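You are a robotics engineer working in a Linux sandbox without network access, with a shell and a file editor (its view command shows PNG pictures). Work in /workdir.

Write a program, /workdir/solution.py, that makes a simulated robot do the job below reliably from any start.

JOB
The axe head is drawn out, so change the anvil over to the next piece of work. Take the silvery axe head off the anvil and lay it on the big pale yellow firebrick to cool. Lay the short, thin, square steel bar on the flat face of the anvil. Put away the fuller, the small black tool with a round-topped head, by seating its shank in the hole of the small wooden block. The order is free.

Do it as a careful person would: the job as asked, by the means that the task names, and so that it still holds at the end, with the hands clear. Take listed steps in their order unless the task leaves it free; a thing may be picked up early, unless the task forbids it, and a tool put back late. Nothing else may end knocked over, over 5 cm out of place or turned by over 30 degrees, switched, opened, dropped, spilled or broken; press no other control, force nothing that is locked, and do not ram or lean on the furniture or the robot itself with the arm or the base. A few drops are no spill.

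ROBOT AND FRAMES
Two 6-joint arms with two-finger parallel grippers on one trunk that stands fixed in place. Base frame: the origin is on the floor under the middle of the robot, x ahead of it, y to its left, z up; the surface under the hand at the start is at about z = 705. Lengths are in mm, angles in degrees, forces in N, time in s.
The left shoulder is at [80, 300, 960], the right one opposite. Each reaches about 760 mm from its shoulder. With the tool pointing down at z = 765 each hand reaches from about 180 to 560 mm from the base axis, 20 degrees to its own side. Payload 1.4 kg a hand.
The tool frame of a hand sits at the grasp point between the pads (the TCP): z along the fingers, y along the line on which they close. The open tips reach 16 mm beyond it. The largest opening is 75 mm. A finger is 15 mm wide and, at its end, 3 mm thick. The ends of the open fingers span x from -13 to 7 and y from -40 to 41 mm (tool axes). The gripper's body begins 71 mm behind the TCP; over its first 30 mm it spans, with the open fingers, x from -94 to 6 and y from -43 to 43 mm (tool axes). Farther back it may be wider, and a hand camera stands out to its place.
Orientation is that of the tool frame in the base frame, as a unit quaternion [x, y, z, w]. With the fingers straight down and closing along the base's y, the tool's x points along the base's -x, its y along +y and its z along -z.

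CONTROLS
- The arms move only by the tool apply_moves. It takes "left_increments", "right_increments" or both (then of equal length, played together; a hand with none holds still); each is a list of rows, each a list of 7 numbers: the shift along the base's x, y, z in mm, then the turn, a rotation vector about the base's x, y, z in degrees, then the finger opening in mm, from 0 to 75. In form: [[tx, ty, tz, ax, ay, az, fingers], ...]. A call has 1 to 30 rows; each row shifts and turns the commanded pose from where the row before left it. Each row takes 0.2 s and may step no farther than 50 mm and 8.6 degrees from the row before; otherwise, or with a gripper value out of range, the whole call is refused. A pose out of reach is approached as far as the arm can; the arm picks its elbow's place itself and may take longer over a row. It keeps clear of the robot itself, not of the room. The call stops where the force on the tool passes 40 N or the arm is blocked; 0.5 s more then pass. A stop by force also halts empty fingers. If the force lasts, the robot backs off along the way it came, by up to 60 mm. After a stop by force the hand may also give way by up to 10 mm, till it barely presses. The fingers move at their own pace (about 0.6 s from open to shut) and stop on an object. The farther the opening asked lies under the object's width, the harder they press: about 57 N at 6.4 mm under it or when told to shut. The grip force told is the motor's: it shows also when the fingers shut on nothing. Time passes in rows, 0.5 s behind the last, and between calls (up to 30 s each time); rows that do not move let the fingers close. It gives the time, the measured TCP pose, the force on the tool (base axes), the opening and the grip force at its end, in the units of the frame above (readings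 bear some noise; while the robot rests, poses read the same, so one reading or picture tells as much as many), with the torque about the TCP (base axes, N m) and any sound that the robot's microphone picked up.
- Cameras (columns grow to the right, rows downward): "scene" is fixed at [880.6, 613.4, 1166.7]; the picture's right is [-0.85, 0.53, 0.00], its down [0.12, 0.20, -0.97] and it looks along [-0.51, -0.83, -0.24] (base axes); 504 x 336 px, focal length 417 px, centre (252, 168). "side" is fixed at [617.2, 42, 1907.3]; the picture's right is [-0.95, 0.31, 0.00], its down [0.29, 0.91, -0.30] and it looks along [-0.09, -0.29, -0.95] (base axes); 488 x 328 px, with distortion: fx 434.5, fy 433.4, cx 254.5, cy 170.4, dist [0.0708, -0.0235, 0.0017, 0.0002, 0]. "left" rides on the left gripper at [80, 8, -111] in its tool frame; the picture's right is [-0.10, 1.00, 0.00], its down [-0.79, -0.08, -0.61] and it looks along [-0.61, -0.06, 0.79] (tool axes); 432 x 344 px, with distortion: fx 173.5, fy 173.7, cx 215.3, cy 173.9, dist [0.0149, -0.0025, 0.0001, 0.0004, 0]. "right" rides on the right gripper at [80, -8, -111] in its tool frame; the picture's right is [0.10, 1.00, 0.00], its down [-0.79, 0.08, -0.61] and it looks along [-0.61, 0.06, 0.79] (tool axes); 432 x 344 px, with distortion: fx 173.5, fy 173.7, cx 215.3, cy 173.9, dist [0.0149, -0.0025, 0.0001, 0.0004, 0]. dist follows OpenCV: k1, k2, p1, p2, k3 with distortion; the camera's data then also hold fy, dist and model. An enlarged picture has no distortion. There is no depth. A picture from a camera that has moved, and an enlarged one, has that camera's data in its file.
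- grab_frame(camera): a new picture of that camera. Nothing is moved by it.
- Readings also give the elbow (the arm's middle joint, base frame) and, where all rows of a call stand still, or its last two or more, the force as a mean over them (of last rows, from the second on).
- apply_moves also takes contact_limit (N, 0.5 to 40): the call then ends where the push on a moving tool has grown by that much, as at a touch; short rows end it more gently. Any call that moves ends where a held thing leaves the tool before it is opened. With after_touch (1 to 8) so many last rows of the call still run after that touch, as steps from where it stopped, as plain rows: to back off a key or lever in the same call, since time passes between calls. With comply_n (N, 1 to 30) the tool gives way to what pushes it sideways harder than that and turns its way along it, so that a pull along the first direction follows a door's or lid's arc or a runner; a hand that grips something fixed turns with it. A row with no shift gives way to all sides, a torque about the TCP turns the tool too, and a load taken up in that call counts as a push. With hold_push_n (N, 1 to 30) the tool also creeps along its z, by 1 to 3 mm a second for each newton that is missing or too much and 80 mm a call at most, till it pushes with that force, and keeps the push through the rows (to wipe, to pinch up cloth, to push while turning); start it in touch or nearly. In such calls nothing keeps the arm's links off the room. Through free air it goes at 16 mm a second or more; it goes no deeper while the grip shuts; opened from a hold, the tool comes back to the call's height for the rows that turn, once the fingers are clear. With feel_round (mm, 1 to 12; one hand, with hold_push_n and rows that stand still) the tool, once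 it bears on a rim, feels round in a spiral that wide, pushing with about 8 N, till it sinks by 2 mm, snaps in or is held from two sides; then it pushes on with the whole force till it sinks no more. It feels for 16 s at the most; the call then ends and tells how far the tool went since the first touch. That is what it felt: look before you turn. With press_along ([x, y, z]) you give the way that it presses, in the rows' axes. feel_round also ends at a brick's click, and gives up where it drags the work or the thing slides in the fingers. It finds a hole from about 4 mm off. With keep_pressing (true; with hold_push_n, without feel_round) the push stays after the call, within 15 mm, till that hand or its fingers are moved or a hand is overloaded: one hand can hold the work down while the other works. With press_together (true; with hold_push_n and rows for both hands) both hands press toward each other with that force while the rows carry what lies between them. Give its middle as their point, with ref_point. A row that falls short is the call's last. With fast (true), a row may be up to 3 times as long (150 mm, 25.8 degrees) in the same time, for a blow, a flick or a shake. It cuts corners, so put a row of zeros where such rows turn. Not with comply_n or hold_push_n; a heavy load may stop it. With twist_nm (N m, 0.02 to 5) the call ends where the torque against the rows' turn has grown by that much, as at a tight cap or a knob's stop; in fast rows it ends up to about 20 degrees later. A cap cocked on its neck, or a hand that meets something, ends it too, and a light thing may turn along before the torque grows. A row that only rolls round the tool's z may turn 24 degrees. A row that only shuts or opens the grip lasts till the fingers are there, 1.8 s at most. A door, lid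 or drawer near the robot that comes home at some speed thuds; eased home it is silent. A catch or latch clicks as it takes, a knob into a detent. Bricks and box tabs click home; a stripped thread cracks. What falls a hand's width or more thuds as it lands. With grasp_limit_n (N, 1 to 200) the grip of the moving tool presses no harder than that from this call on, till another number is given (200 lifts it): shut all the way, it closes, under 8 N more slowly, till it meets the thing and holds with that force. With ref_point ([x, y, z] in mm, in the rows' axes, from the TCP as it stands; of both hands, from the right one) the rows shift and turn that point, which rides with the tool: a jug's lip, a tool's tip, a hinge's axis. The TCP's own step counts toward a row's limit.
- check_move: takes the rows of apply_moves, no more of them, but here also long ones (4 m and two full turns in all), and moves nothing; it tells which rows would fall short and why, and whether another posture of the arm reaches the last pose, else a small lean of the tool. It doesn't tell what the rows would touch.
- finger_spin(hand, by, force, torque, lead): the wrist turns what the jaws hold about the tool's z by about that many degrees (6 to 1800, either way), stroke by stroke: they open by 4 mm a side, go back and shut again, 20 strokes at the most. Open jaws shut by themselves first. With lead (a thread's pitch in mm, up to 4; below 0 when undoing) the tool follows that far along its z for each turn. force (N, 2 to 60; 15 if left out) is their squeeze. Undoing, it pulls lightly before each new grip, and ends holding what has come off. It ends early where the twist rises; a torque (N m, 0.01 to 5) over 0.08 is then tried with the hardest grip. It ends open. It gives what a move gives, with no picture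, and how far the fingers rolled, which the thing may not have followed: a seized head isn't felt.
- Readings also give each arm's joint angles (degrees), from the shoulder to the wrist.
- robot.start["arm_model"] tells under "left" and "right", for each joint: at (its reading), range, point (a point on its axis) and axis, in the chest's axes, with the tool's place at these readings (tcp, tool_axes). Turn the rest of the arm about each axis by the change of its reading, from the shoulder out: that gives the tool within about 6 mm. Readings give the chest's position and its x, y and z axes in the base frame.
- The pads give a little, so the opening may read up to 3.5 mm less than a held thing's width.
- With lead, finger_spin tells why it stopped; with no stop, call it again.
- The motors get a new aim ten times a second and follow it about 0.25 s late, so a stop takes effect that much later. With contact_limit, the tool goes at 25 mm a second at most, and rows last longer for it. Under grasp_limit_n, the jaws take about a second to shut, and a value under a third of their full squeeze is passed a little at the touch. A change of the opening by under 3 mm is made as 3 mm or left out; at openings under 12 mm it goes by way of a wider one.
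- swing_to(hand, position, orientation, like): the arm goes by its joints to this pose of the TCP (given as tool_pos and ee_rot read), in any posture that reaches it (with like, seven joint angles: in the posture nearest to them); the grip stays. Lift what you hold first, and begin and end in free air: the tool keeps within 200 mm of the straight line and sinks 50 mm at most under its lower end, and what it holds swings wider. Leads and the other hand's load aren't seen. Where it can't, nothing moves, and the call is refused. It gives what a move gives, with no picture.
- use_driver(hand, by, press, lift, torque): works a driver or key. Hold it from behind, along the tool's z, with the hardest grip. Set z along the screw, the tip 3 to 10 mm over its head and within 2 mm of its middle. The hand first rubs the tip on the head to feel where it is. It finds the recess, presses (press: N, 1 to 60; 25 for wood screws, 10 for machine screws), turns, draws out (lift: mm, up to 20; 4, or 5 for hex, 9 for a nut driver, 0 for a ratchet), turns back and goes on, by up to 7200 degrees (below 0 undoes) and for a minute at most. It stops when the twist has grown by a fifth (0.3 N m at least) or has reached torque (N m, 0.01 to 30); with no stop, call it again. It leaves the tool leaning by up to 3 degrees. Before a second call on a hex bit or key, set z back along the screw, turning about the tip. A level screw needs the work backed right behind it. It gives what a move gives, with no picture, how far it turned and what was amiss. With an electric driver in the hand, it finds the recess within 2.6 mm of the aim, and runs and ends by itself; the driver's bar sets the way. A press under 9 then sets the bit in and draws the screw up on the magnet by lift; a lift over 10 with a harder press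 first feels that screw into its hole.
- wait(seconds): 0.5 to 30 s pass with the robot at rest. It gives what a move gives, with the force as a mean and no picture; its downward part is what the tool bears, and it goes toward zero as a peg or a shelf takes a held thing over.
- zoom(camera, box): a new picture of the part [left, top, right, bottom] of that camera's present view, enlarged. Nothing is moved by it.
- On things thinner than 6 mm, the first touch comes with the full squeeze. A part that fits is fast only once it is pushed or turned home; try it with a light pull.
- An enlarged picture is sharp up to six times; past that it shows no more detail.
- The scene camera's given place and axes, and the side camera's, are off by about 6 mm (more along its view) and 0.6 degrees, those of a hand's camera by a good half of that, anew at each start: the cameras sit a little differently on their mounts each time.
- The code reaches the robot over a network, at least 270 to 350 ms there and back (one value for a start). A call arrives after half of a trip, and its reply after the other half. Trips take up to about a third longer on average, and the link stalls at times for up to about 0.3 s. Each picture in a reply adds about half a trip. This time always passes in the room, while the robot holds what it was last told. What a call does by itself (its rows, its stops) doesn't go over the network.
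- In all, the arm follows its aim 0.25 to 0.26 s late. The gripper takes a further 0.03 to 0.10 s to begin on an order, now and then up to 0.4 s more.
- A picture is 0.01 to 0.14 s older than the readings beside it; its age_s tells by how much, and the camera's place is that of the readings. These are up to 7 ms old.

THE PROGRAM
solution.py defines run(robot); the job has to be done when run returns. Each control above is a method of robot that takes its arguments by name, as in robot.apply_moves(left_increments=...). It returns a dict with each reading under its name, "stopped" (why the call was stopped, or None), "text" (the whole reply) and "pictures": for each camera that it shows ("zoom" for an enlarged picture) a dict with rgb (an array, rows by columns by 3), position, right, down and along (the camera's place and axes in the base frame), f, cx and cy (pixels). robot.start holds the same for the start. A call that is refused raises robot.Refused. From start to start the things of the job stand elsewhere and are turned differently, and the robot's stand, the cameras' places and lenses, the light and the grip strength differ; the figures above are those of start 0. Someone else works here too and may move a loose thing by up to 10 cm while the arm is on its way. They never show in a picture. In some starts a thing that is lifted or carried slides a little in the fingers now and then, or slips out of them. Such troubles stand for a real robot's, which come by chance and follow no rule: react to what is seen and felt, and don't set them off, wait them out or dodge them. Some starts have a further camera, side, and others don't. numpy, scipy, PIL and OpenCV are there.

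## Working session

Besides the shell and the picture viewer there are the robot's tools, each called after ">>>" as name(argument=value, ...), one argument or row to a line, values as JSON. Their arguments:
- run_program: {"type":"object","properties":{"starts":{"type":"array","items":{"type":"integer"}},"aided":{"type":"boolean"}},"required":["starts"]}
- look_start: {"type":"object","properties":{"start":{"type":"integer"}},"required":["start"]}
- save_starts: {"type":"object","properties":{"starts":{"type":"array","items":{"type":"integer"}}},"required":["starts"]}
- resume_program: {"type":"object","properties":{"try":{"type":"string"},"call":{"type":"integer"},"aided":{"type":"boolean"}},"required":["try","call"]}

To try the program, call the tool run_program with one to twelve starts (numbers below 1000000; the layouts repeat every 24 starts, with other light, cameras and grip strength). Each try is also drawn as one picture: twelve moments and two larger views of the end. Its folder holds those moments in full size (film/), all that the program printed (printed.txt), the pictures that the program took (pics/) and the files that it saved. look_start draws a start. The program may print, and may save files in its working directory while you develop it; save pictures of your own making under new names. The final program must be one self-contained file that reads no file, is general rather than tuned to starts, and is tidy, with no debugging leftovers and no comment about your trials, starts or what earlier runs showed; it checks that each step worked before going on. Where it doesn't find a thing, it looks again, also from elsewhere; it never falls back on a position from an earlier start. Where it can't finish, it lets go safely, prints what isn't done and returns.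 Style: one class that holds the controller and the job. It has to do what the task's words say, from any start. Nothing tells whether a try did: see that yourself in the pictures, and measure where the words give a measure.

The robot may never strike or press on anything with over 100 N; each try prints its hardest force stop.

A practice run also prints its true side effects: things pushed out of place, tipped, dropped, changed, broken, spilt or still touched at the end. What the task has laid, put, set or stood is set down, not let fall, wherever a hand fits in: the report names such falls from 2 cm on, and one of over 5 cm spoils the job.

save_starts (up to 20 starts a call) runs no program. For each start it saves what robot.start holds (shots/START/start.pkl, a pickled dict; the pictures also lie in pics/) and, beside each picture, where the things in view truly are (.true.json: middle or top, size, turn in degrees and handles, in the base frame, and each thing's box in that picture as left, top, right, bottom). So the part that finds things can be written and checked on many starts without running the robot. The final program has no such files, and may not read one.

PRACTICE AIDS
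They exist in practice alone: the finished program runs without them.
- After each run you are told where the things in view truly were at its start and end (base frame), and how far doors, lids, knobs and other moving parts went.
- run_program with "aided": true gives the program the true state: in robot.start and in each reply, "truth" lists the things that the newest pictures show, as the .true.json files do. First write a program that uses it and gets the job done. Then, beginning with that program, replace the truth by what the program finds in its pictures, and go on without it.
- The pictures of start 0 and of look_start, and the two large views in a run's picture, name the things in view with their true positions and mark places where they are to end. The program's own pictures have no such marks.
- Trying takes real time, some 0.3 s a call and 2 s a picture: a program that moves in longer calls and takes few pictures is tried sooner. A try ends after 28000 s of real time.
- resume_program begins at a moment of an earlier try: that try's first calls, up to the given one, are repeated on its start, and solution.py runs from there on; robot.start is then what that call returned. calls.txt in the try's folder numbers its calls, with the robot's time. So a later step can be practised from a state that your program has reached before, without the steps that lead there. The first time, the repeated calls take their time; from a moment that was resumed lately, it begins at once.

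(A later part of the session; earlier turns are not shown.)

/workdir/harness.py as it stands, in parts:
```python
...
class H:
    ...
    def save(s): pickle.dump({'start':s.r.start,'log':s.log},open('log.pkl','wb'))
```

View /workdir/m_123.png

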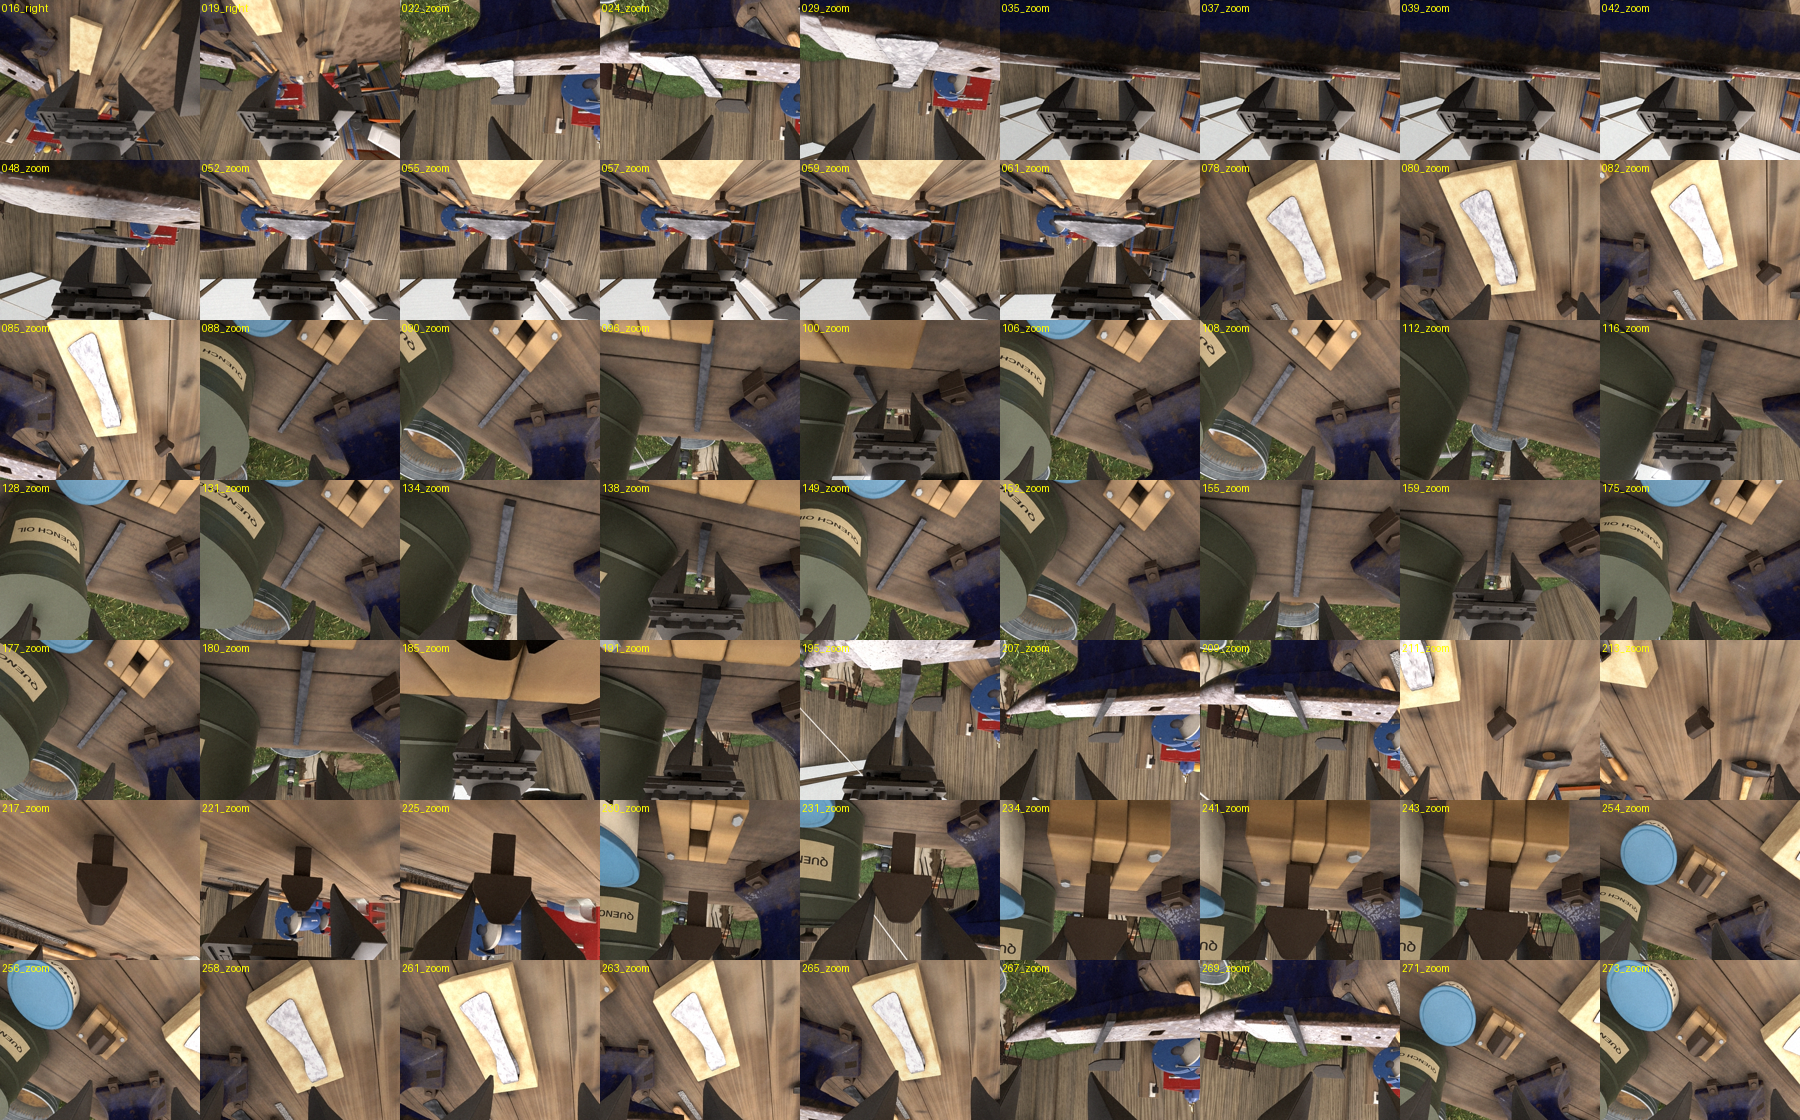

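View /workdir/m_120.png

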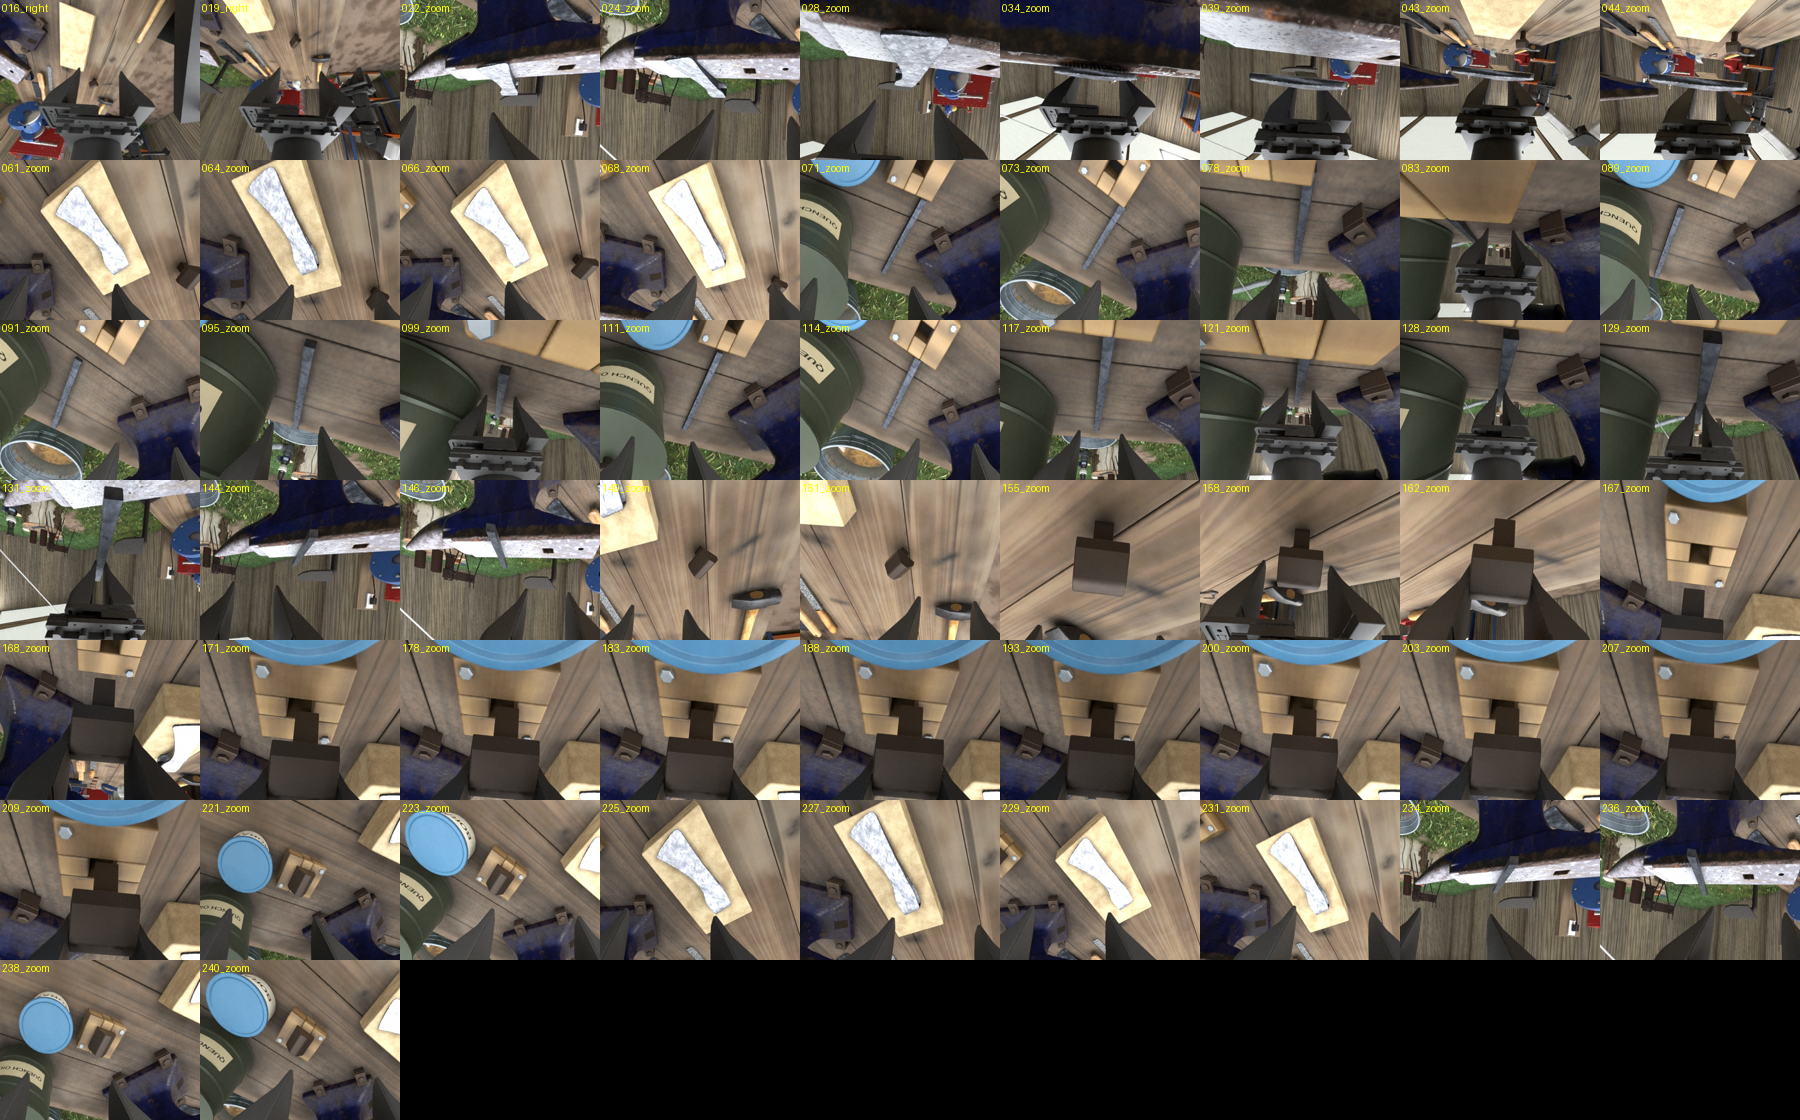

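View /workdir/m_116.png

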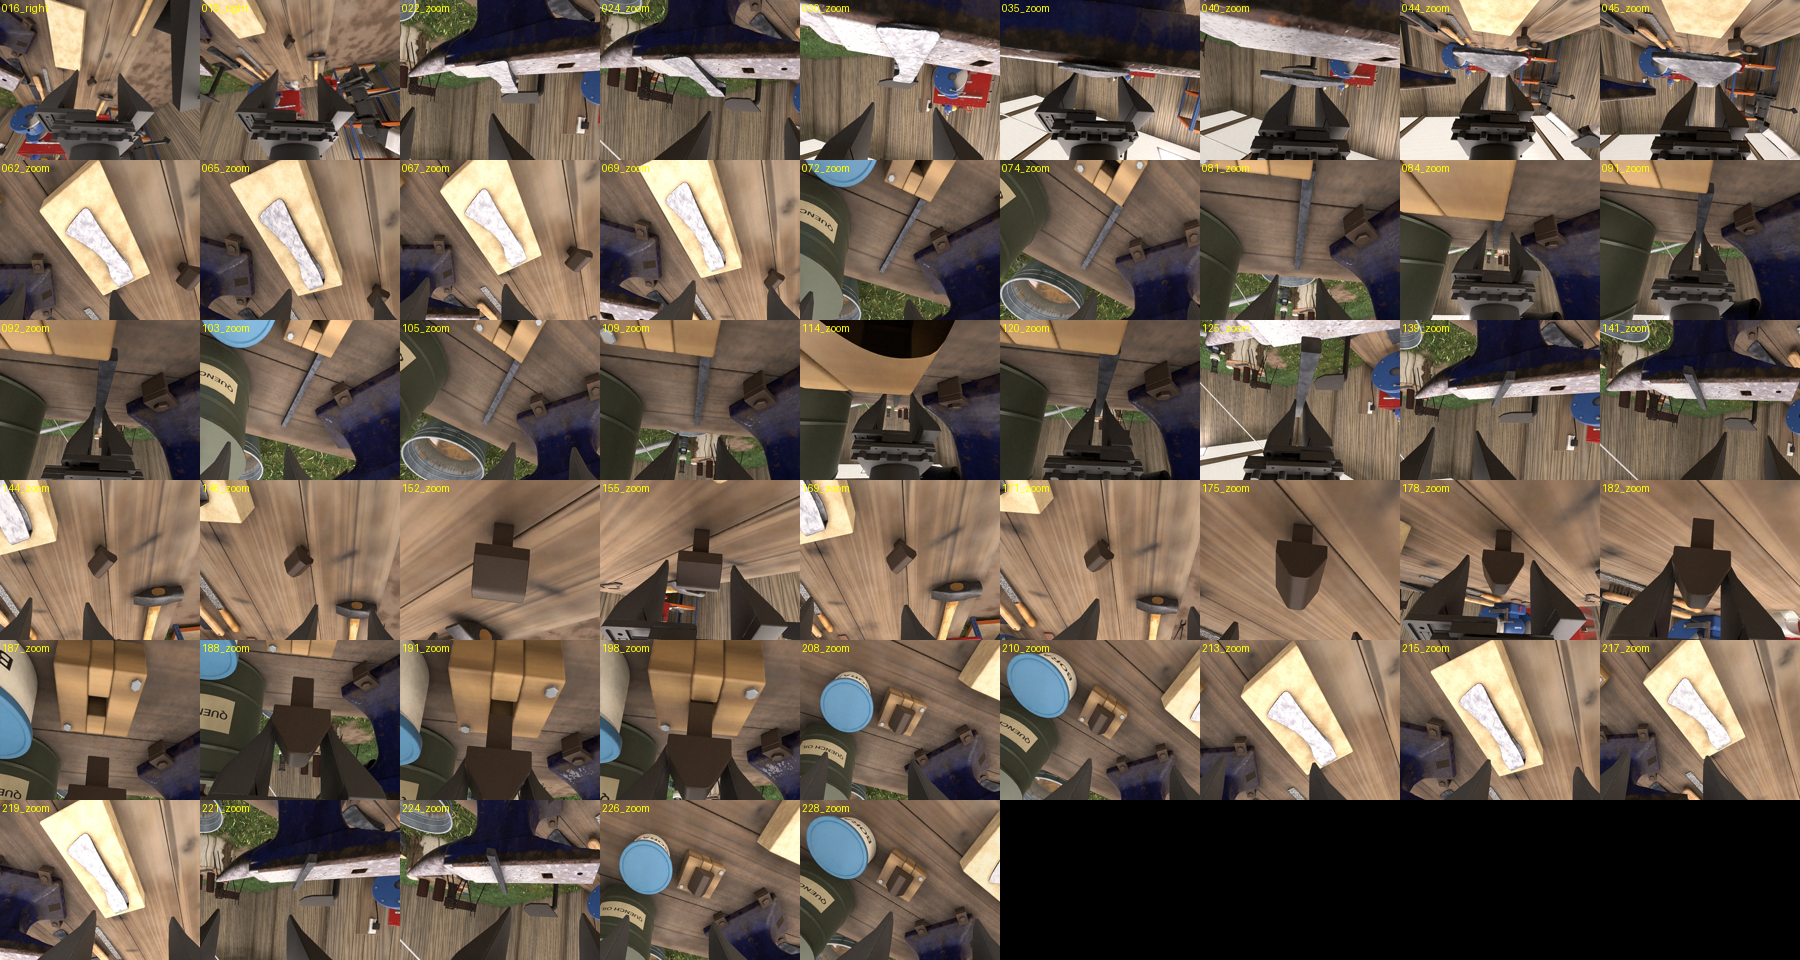

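View /workdir/m_117.png

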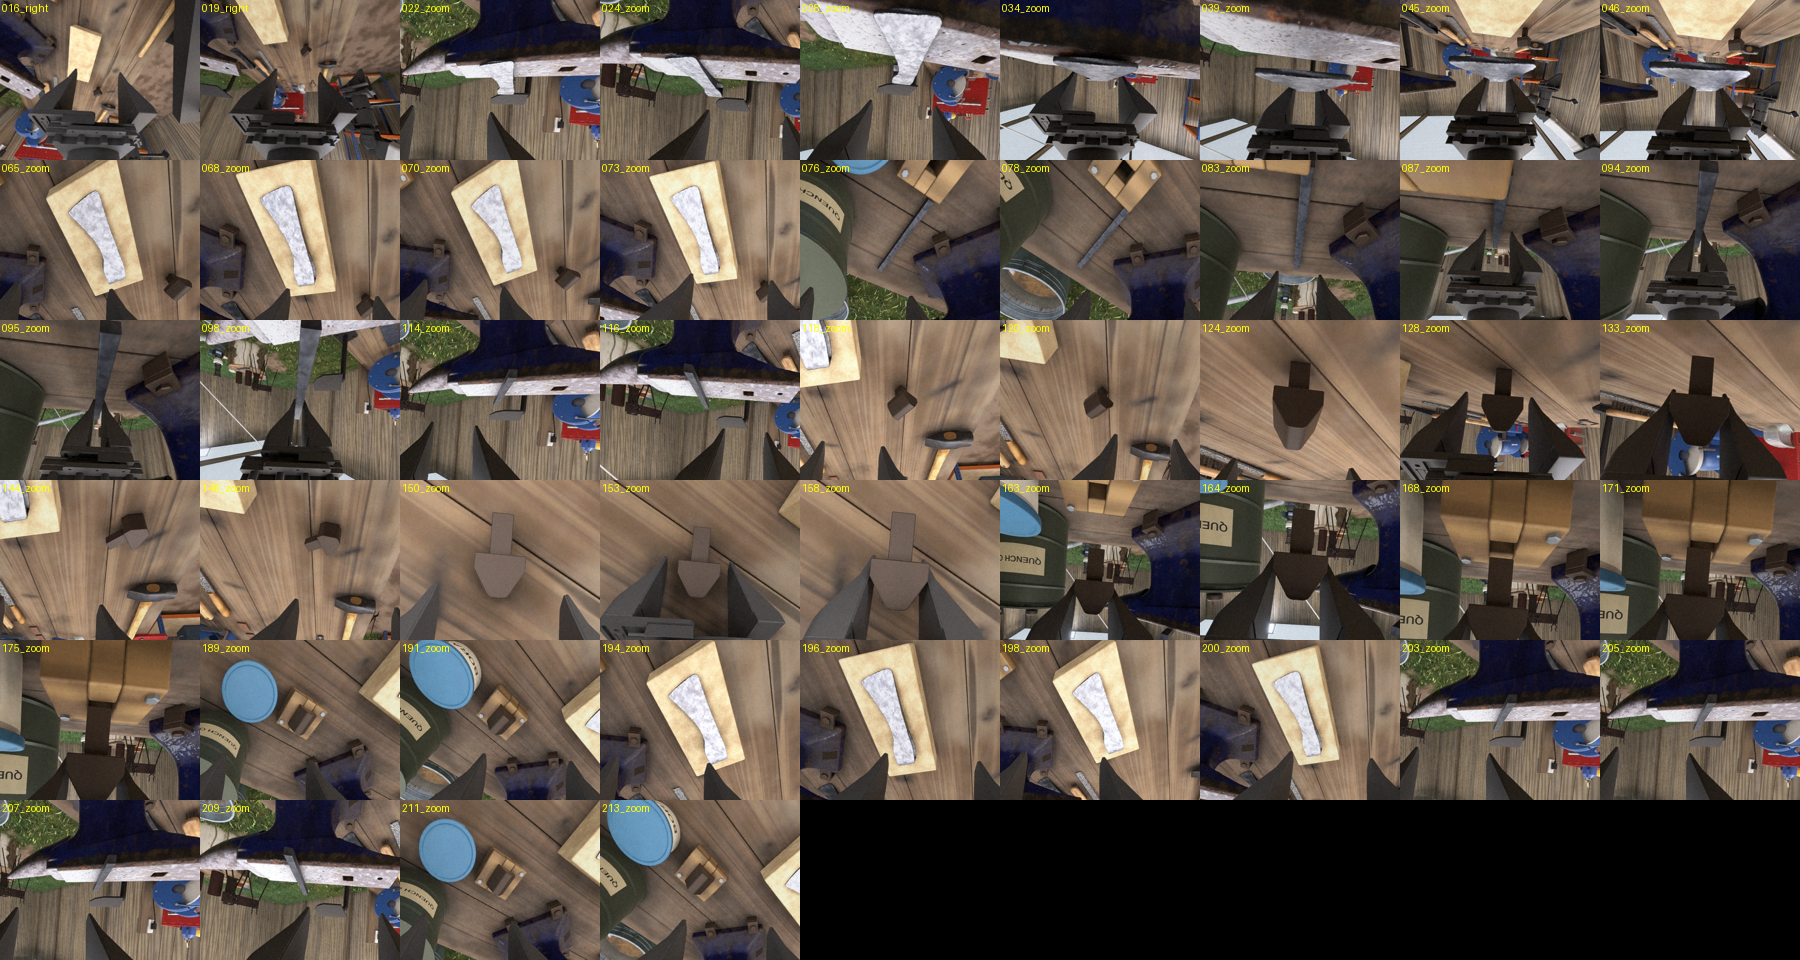

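```bash
cd /workdir && cat > mm2.py <<'E'
import sys,glob,os
from PIL import Image, ImageDraw
out=sys.argv[1]; W,H,n=130,104,14
rows=[]
for s in sys.argv[2:]:
    fs=[f for f in sorted(glob.glob(f'runs/041_start{s}/pics/*zoom.png'))]
    for i in range(0,len(fs),n): rows.append((s,fs[i:i+n]))
im=Image.new('RGB',(W*n,H*len(rows)))
for r,(s,fs) in enumerate(rows):
    for i,f in enumerate(fs):
        p=Image.open(f).convert('RGB').resize((W,H)); ImageDraw.Draw(p).text((2,2),s+':'+os.path.basename(f)[:3],fill=(255,255,0)); im.paste(p,(i*W,r*H))
im.save(out)
E
python mm2.py m_a.png 113 114 115 118; python mm2.py m_b.png 119 121 122 124; cmp solution.py runs/041_start124/solution.py && echo same; grep -nE "#" solution.py | grep -viE "# -----" | cut -c1-170; grep -nE "^(class|import|from) " solution.py; grep -n "print(" solution.py
```

```text
same
19:FRICTION_LAG = np.array([0.22, 0.65, -0.5, 0.45, 0.35, 0.38])  # degrees
20:JOINT_LEVER = np.array([9, 9, 7, 5, 5, 4])  # mm per degree
21:JOINT_GIVE = np.array([0.7, 0.7, 0.7, 5.7, 5.7, 5.7])  # degrees per N m
22:TRUNK_X = 195.0  # a low hand's camera has to stay this far ahead of the robot's middle
23:ELBOW_BENT = 31.0  # with a straighter elbow the force readings run wild
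24:WRIST_RAISED = -72.0  # with the wrist bent up further the forearm comes near the bench
25:MARGINS = (2, 2, 2, 5, 4, 4)  # how far a grasp keeps the joints from their ends
29:STAND_OFF, LIFT, OVERLOOK = 55.0, 35.0, 90.0  # back from a grasp, up from it, and up from a goal
32:# An arm's errors: joint offsets, joint sag per N m, shift and turn of the camera on its mount.
36:REGRASP = 4.0  # what one more grasp costs in a plan
37:MOST_STRAIN = 13.0  # no grasp that costs more is tried
38:SURE = 0.4  # the score from which a fit is believed
39:EMPTY = 4.0  # shut fingers that are closer than this hold nothing
40:TOUCH = 16.0  # a tool that ends this far from its aim is held up by something
41:MOST_STATIONS = 45  # so many views calibrate an arm
42:PATIENCE, TIME_LIMIT = 1200.0, 3600.0  # seconds for one go at a thing, and for the job
44:# How freely a thing shifts and turns in a fit.
49:# Where a hand looks over the bench from: heading, radius, height, lean and roll.
654:    enough = shape.size.max() * (1.3 if len(views) > 1 else 0.5)  # a single close view may show the thing end on
895:        elif (np.clip(arm.q, *arm.limits.T) != arm.q).any():  # no row moves a joint that was pushed past its end
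1099:        if thing is self.axe:  # it has the anvil's colour, and its eye may hang over the edge
1114:                fit.score *= 0.7  # the anvil's own edges look like an axe head that lies along it
1187:        return fit.score > (0.7 * SURE if thing is self.bar else SURE)  # seen end on, the bar shows little outline
1299:        trusted |= unit(sight[0] - sight[-1])[2] < 0.25 or room_at(self.others(thing), sight[:-5]).min() < 2  # no fair look
1303:        if thing is self.bar:  # narrowed fingers get further down on a thin thing
7:from contextlib import suppress
8:from itertools import product
9:from types import SimpleNamespace as Record
11:import cv2
12:import numpy as np
13:from scipy import ndimage
14:from scipy.spatial import ConvexHull, cKDTree
15:from scipy.spatial.transform import Rotation
838:class AnvilChange:
1491:            print("The robot refused a call:", refusal)
1497:            print(f"Not done: {thing.shape.task}.")
```

View /workdir/m_a.png

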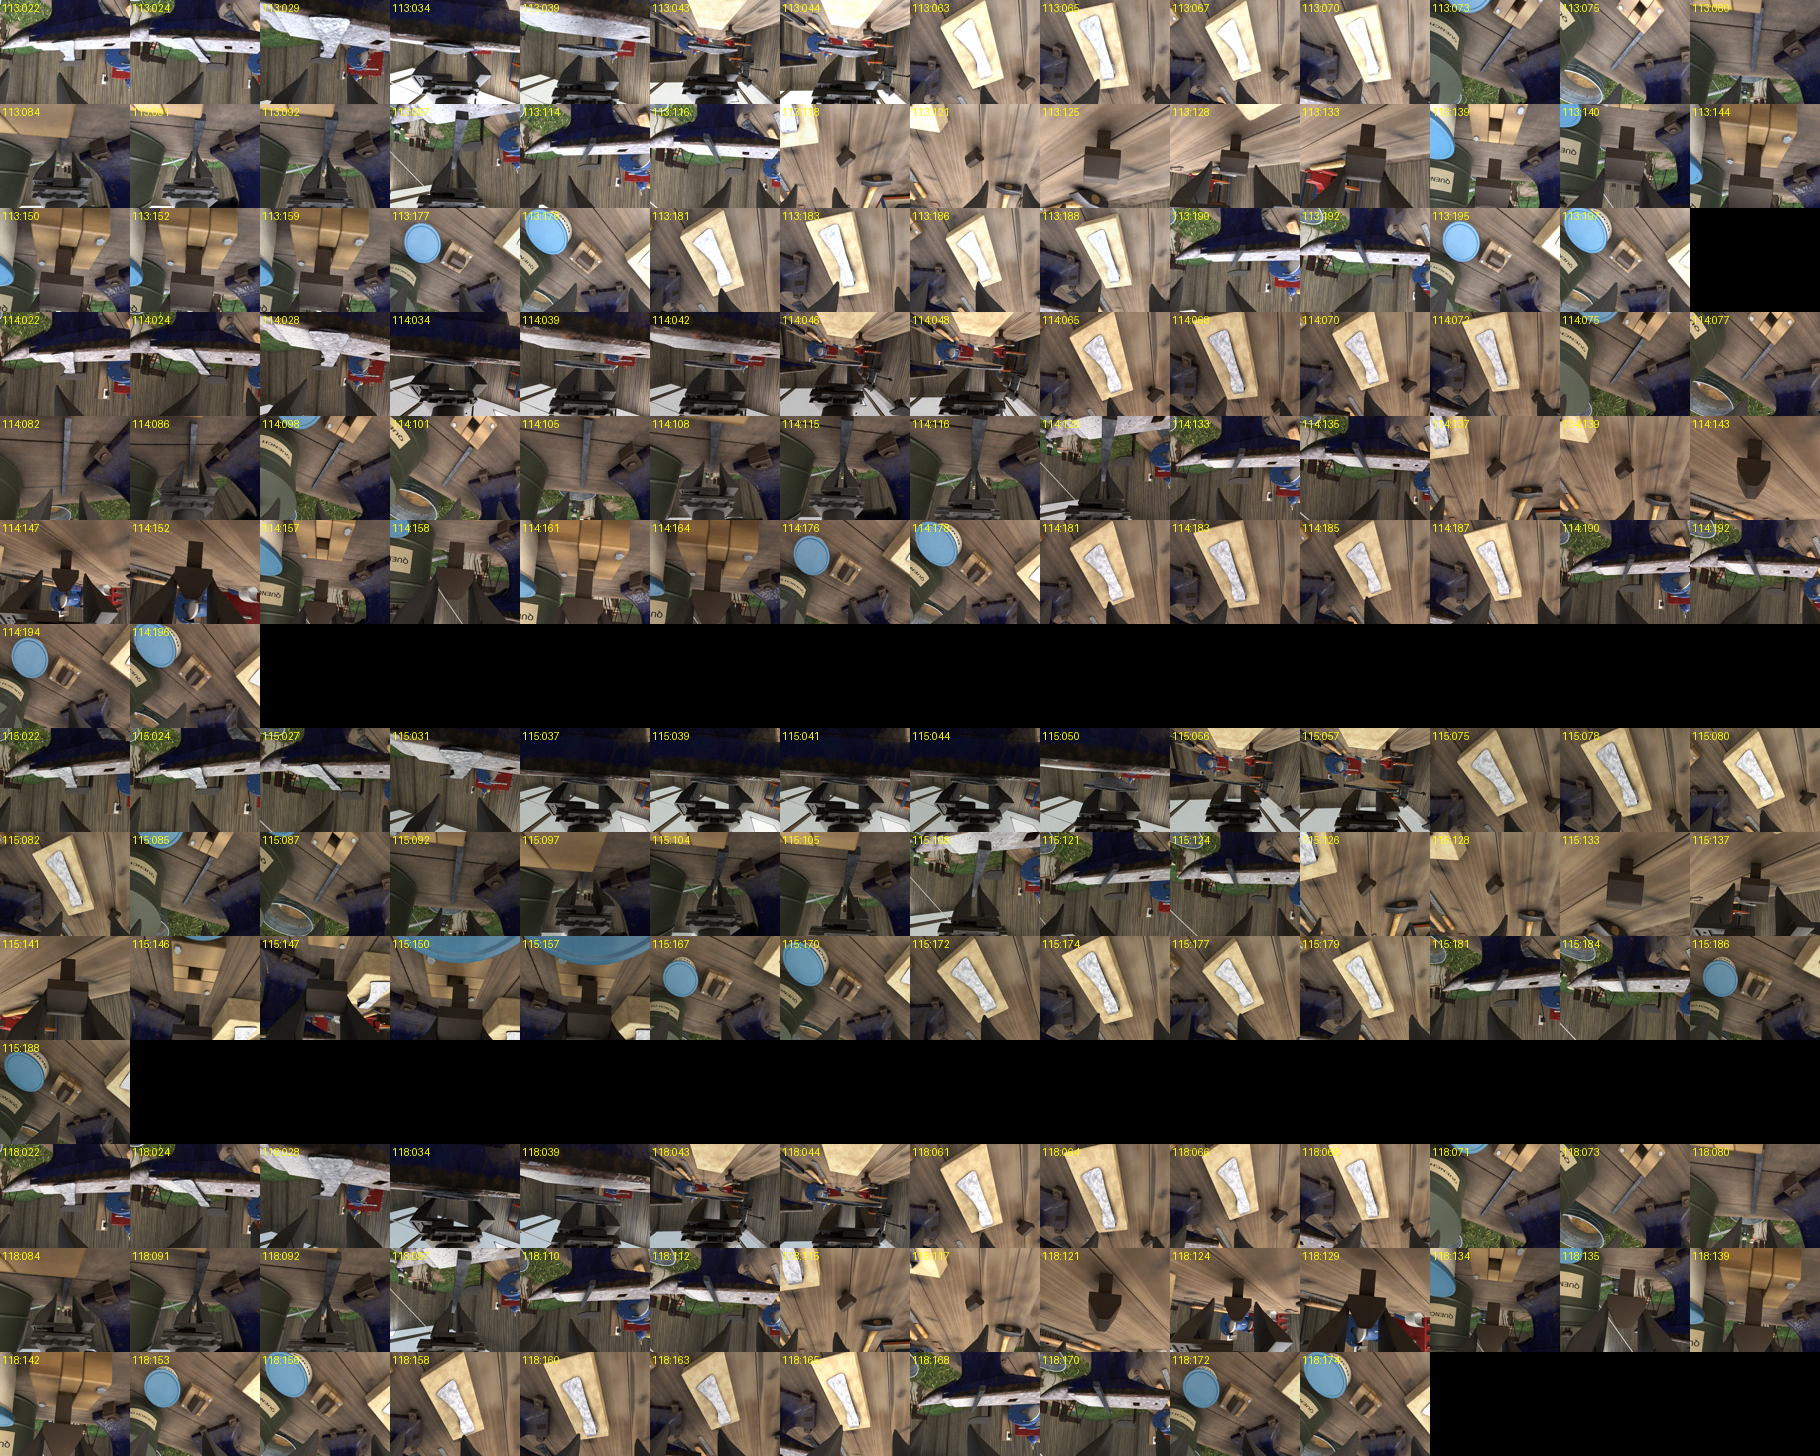

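View /workdir/m_b.png

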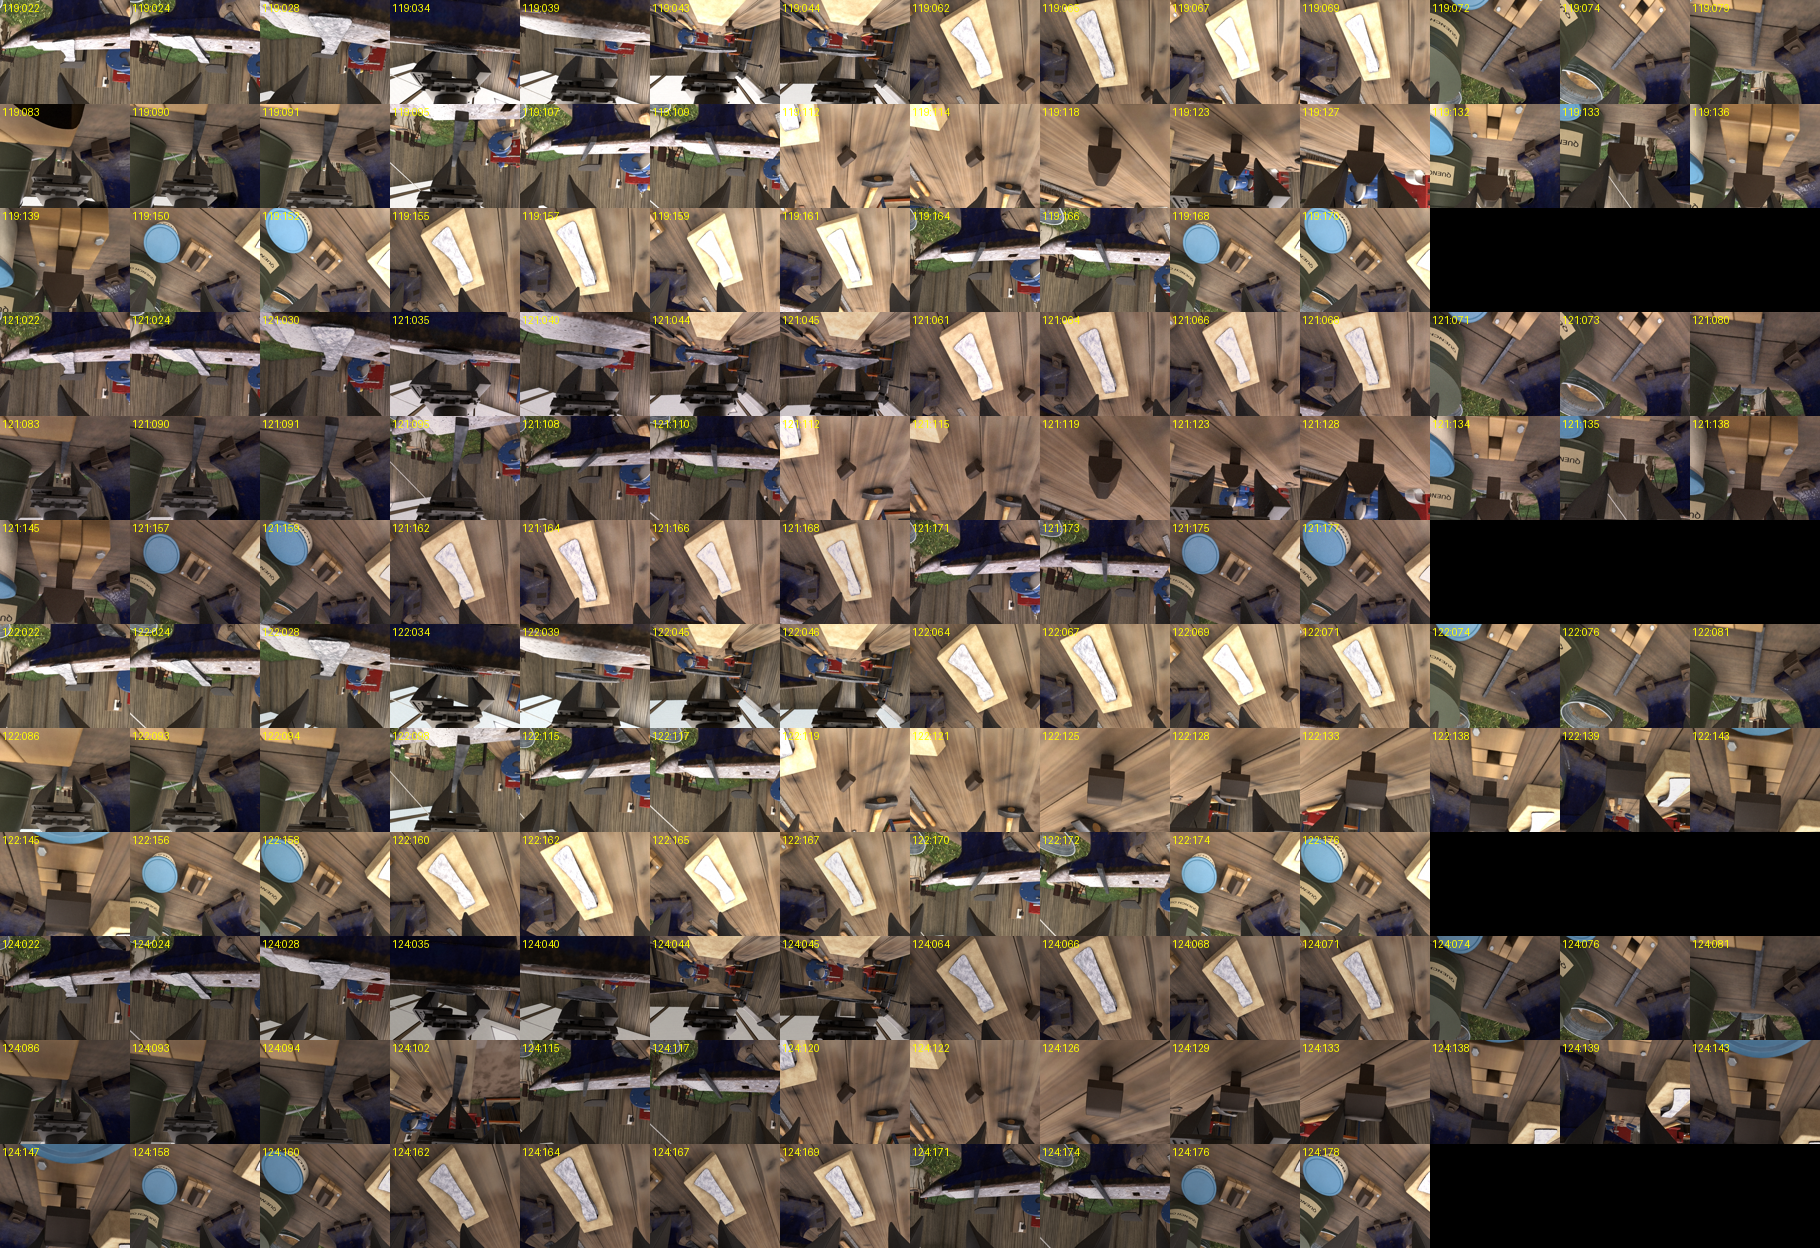

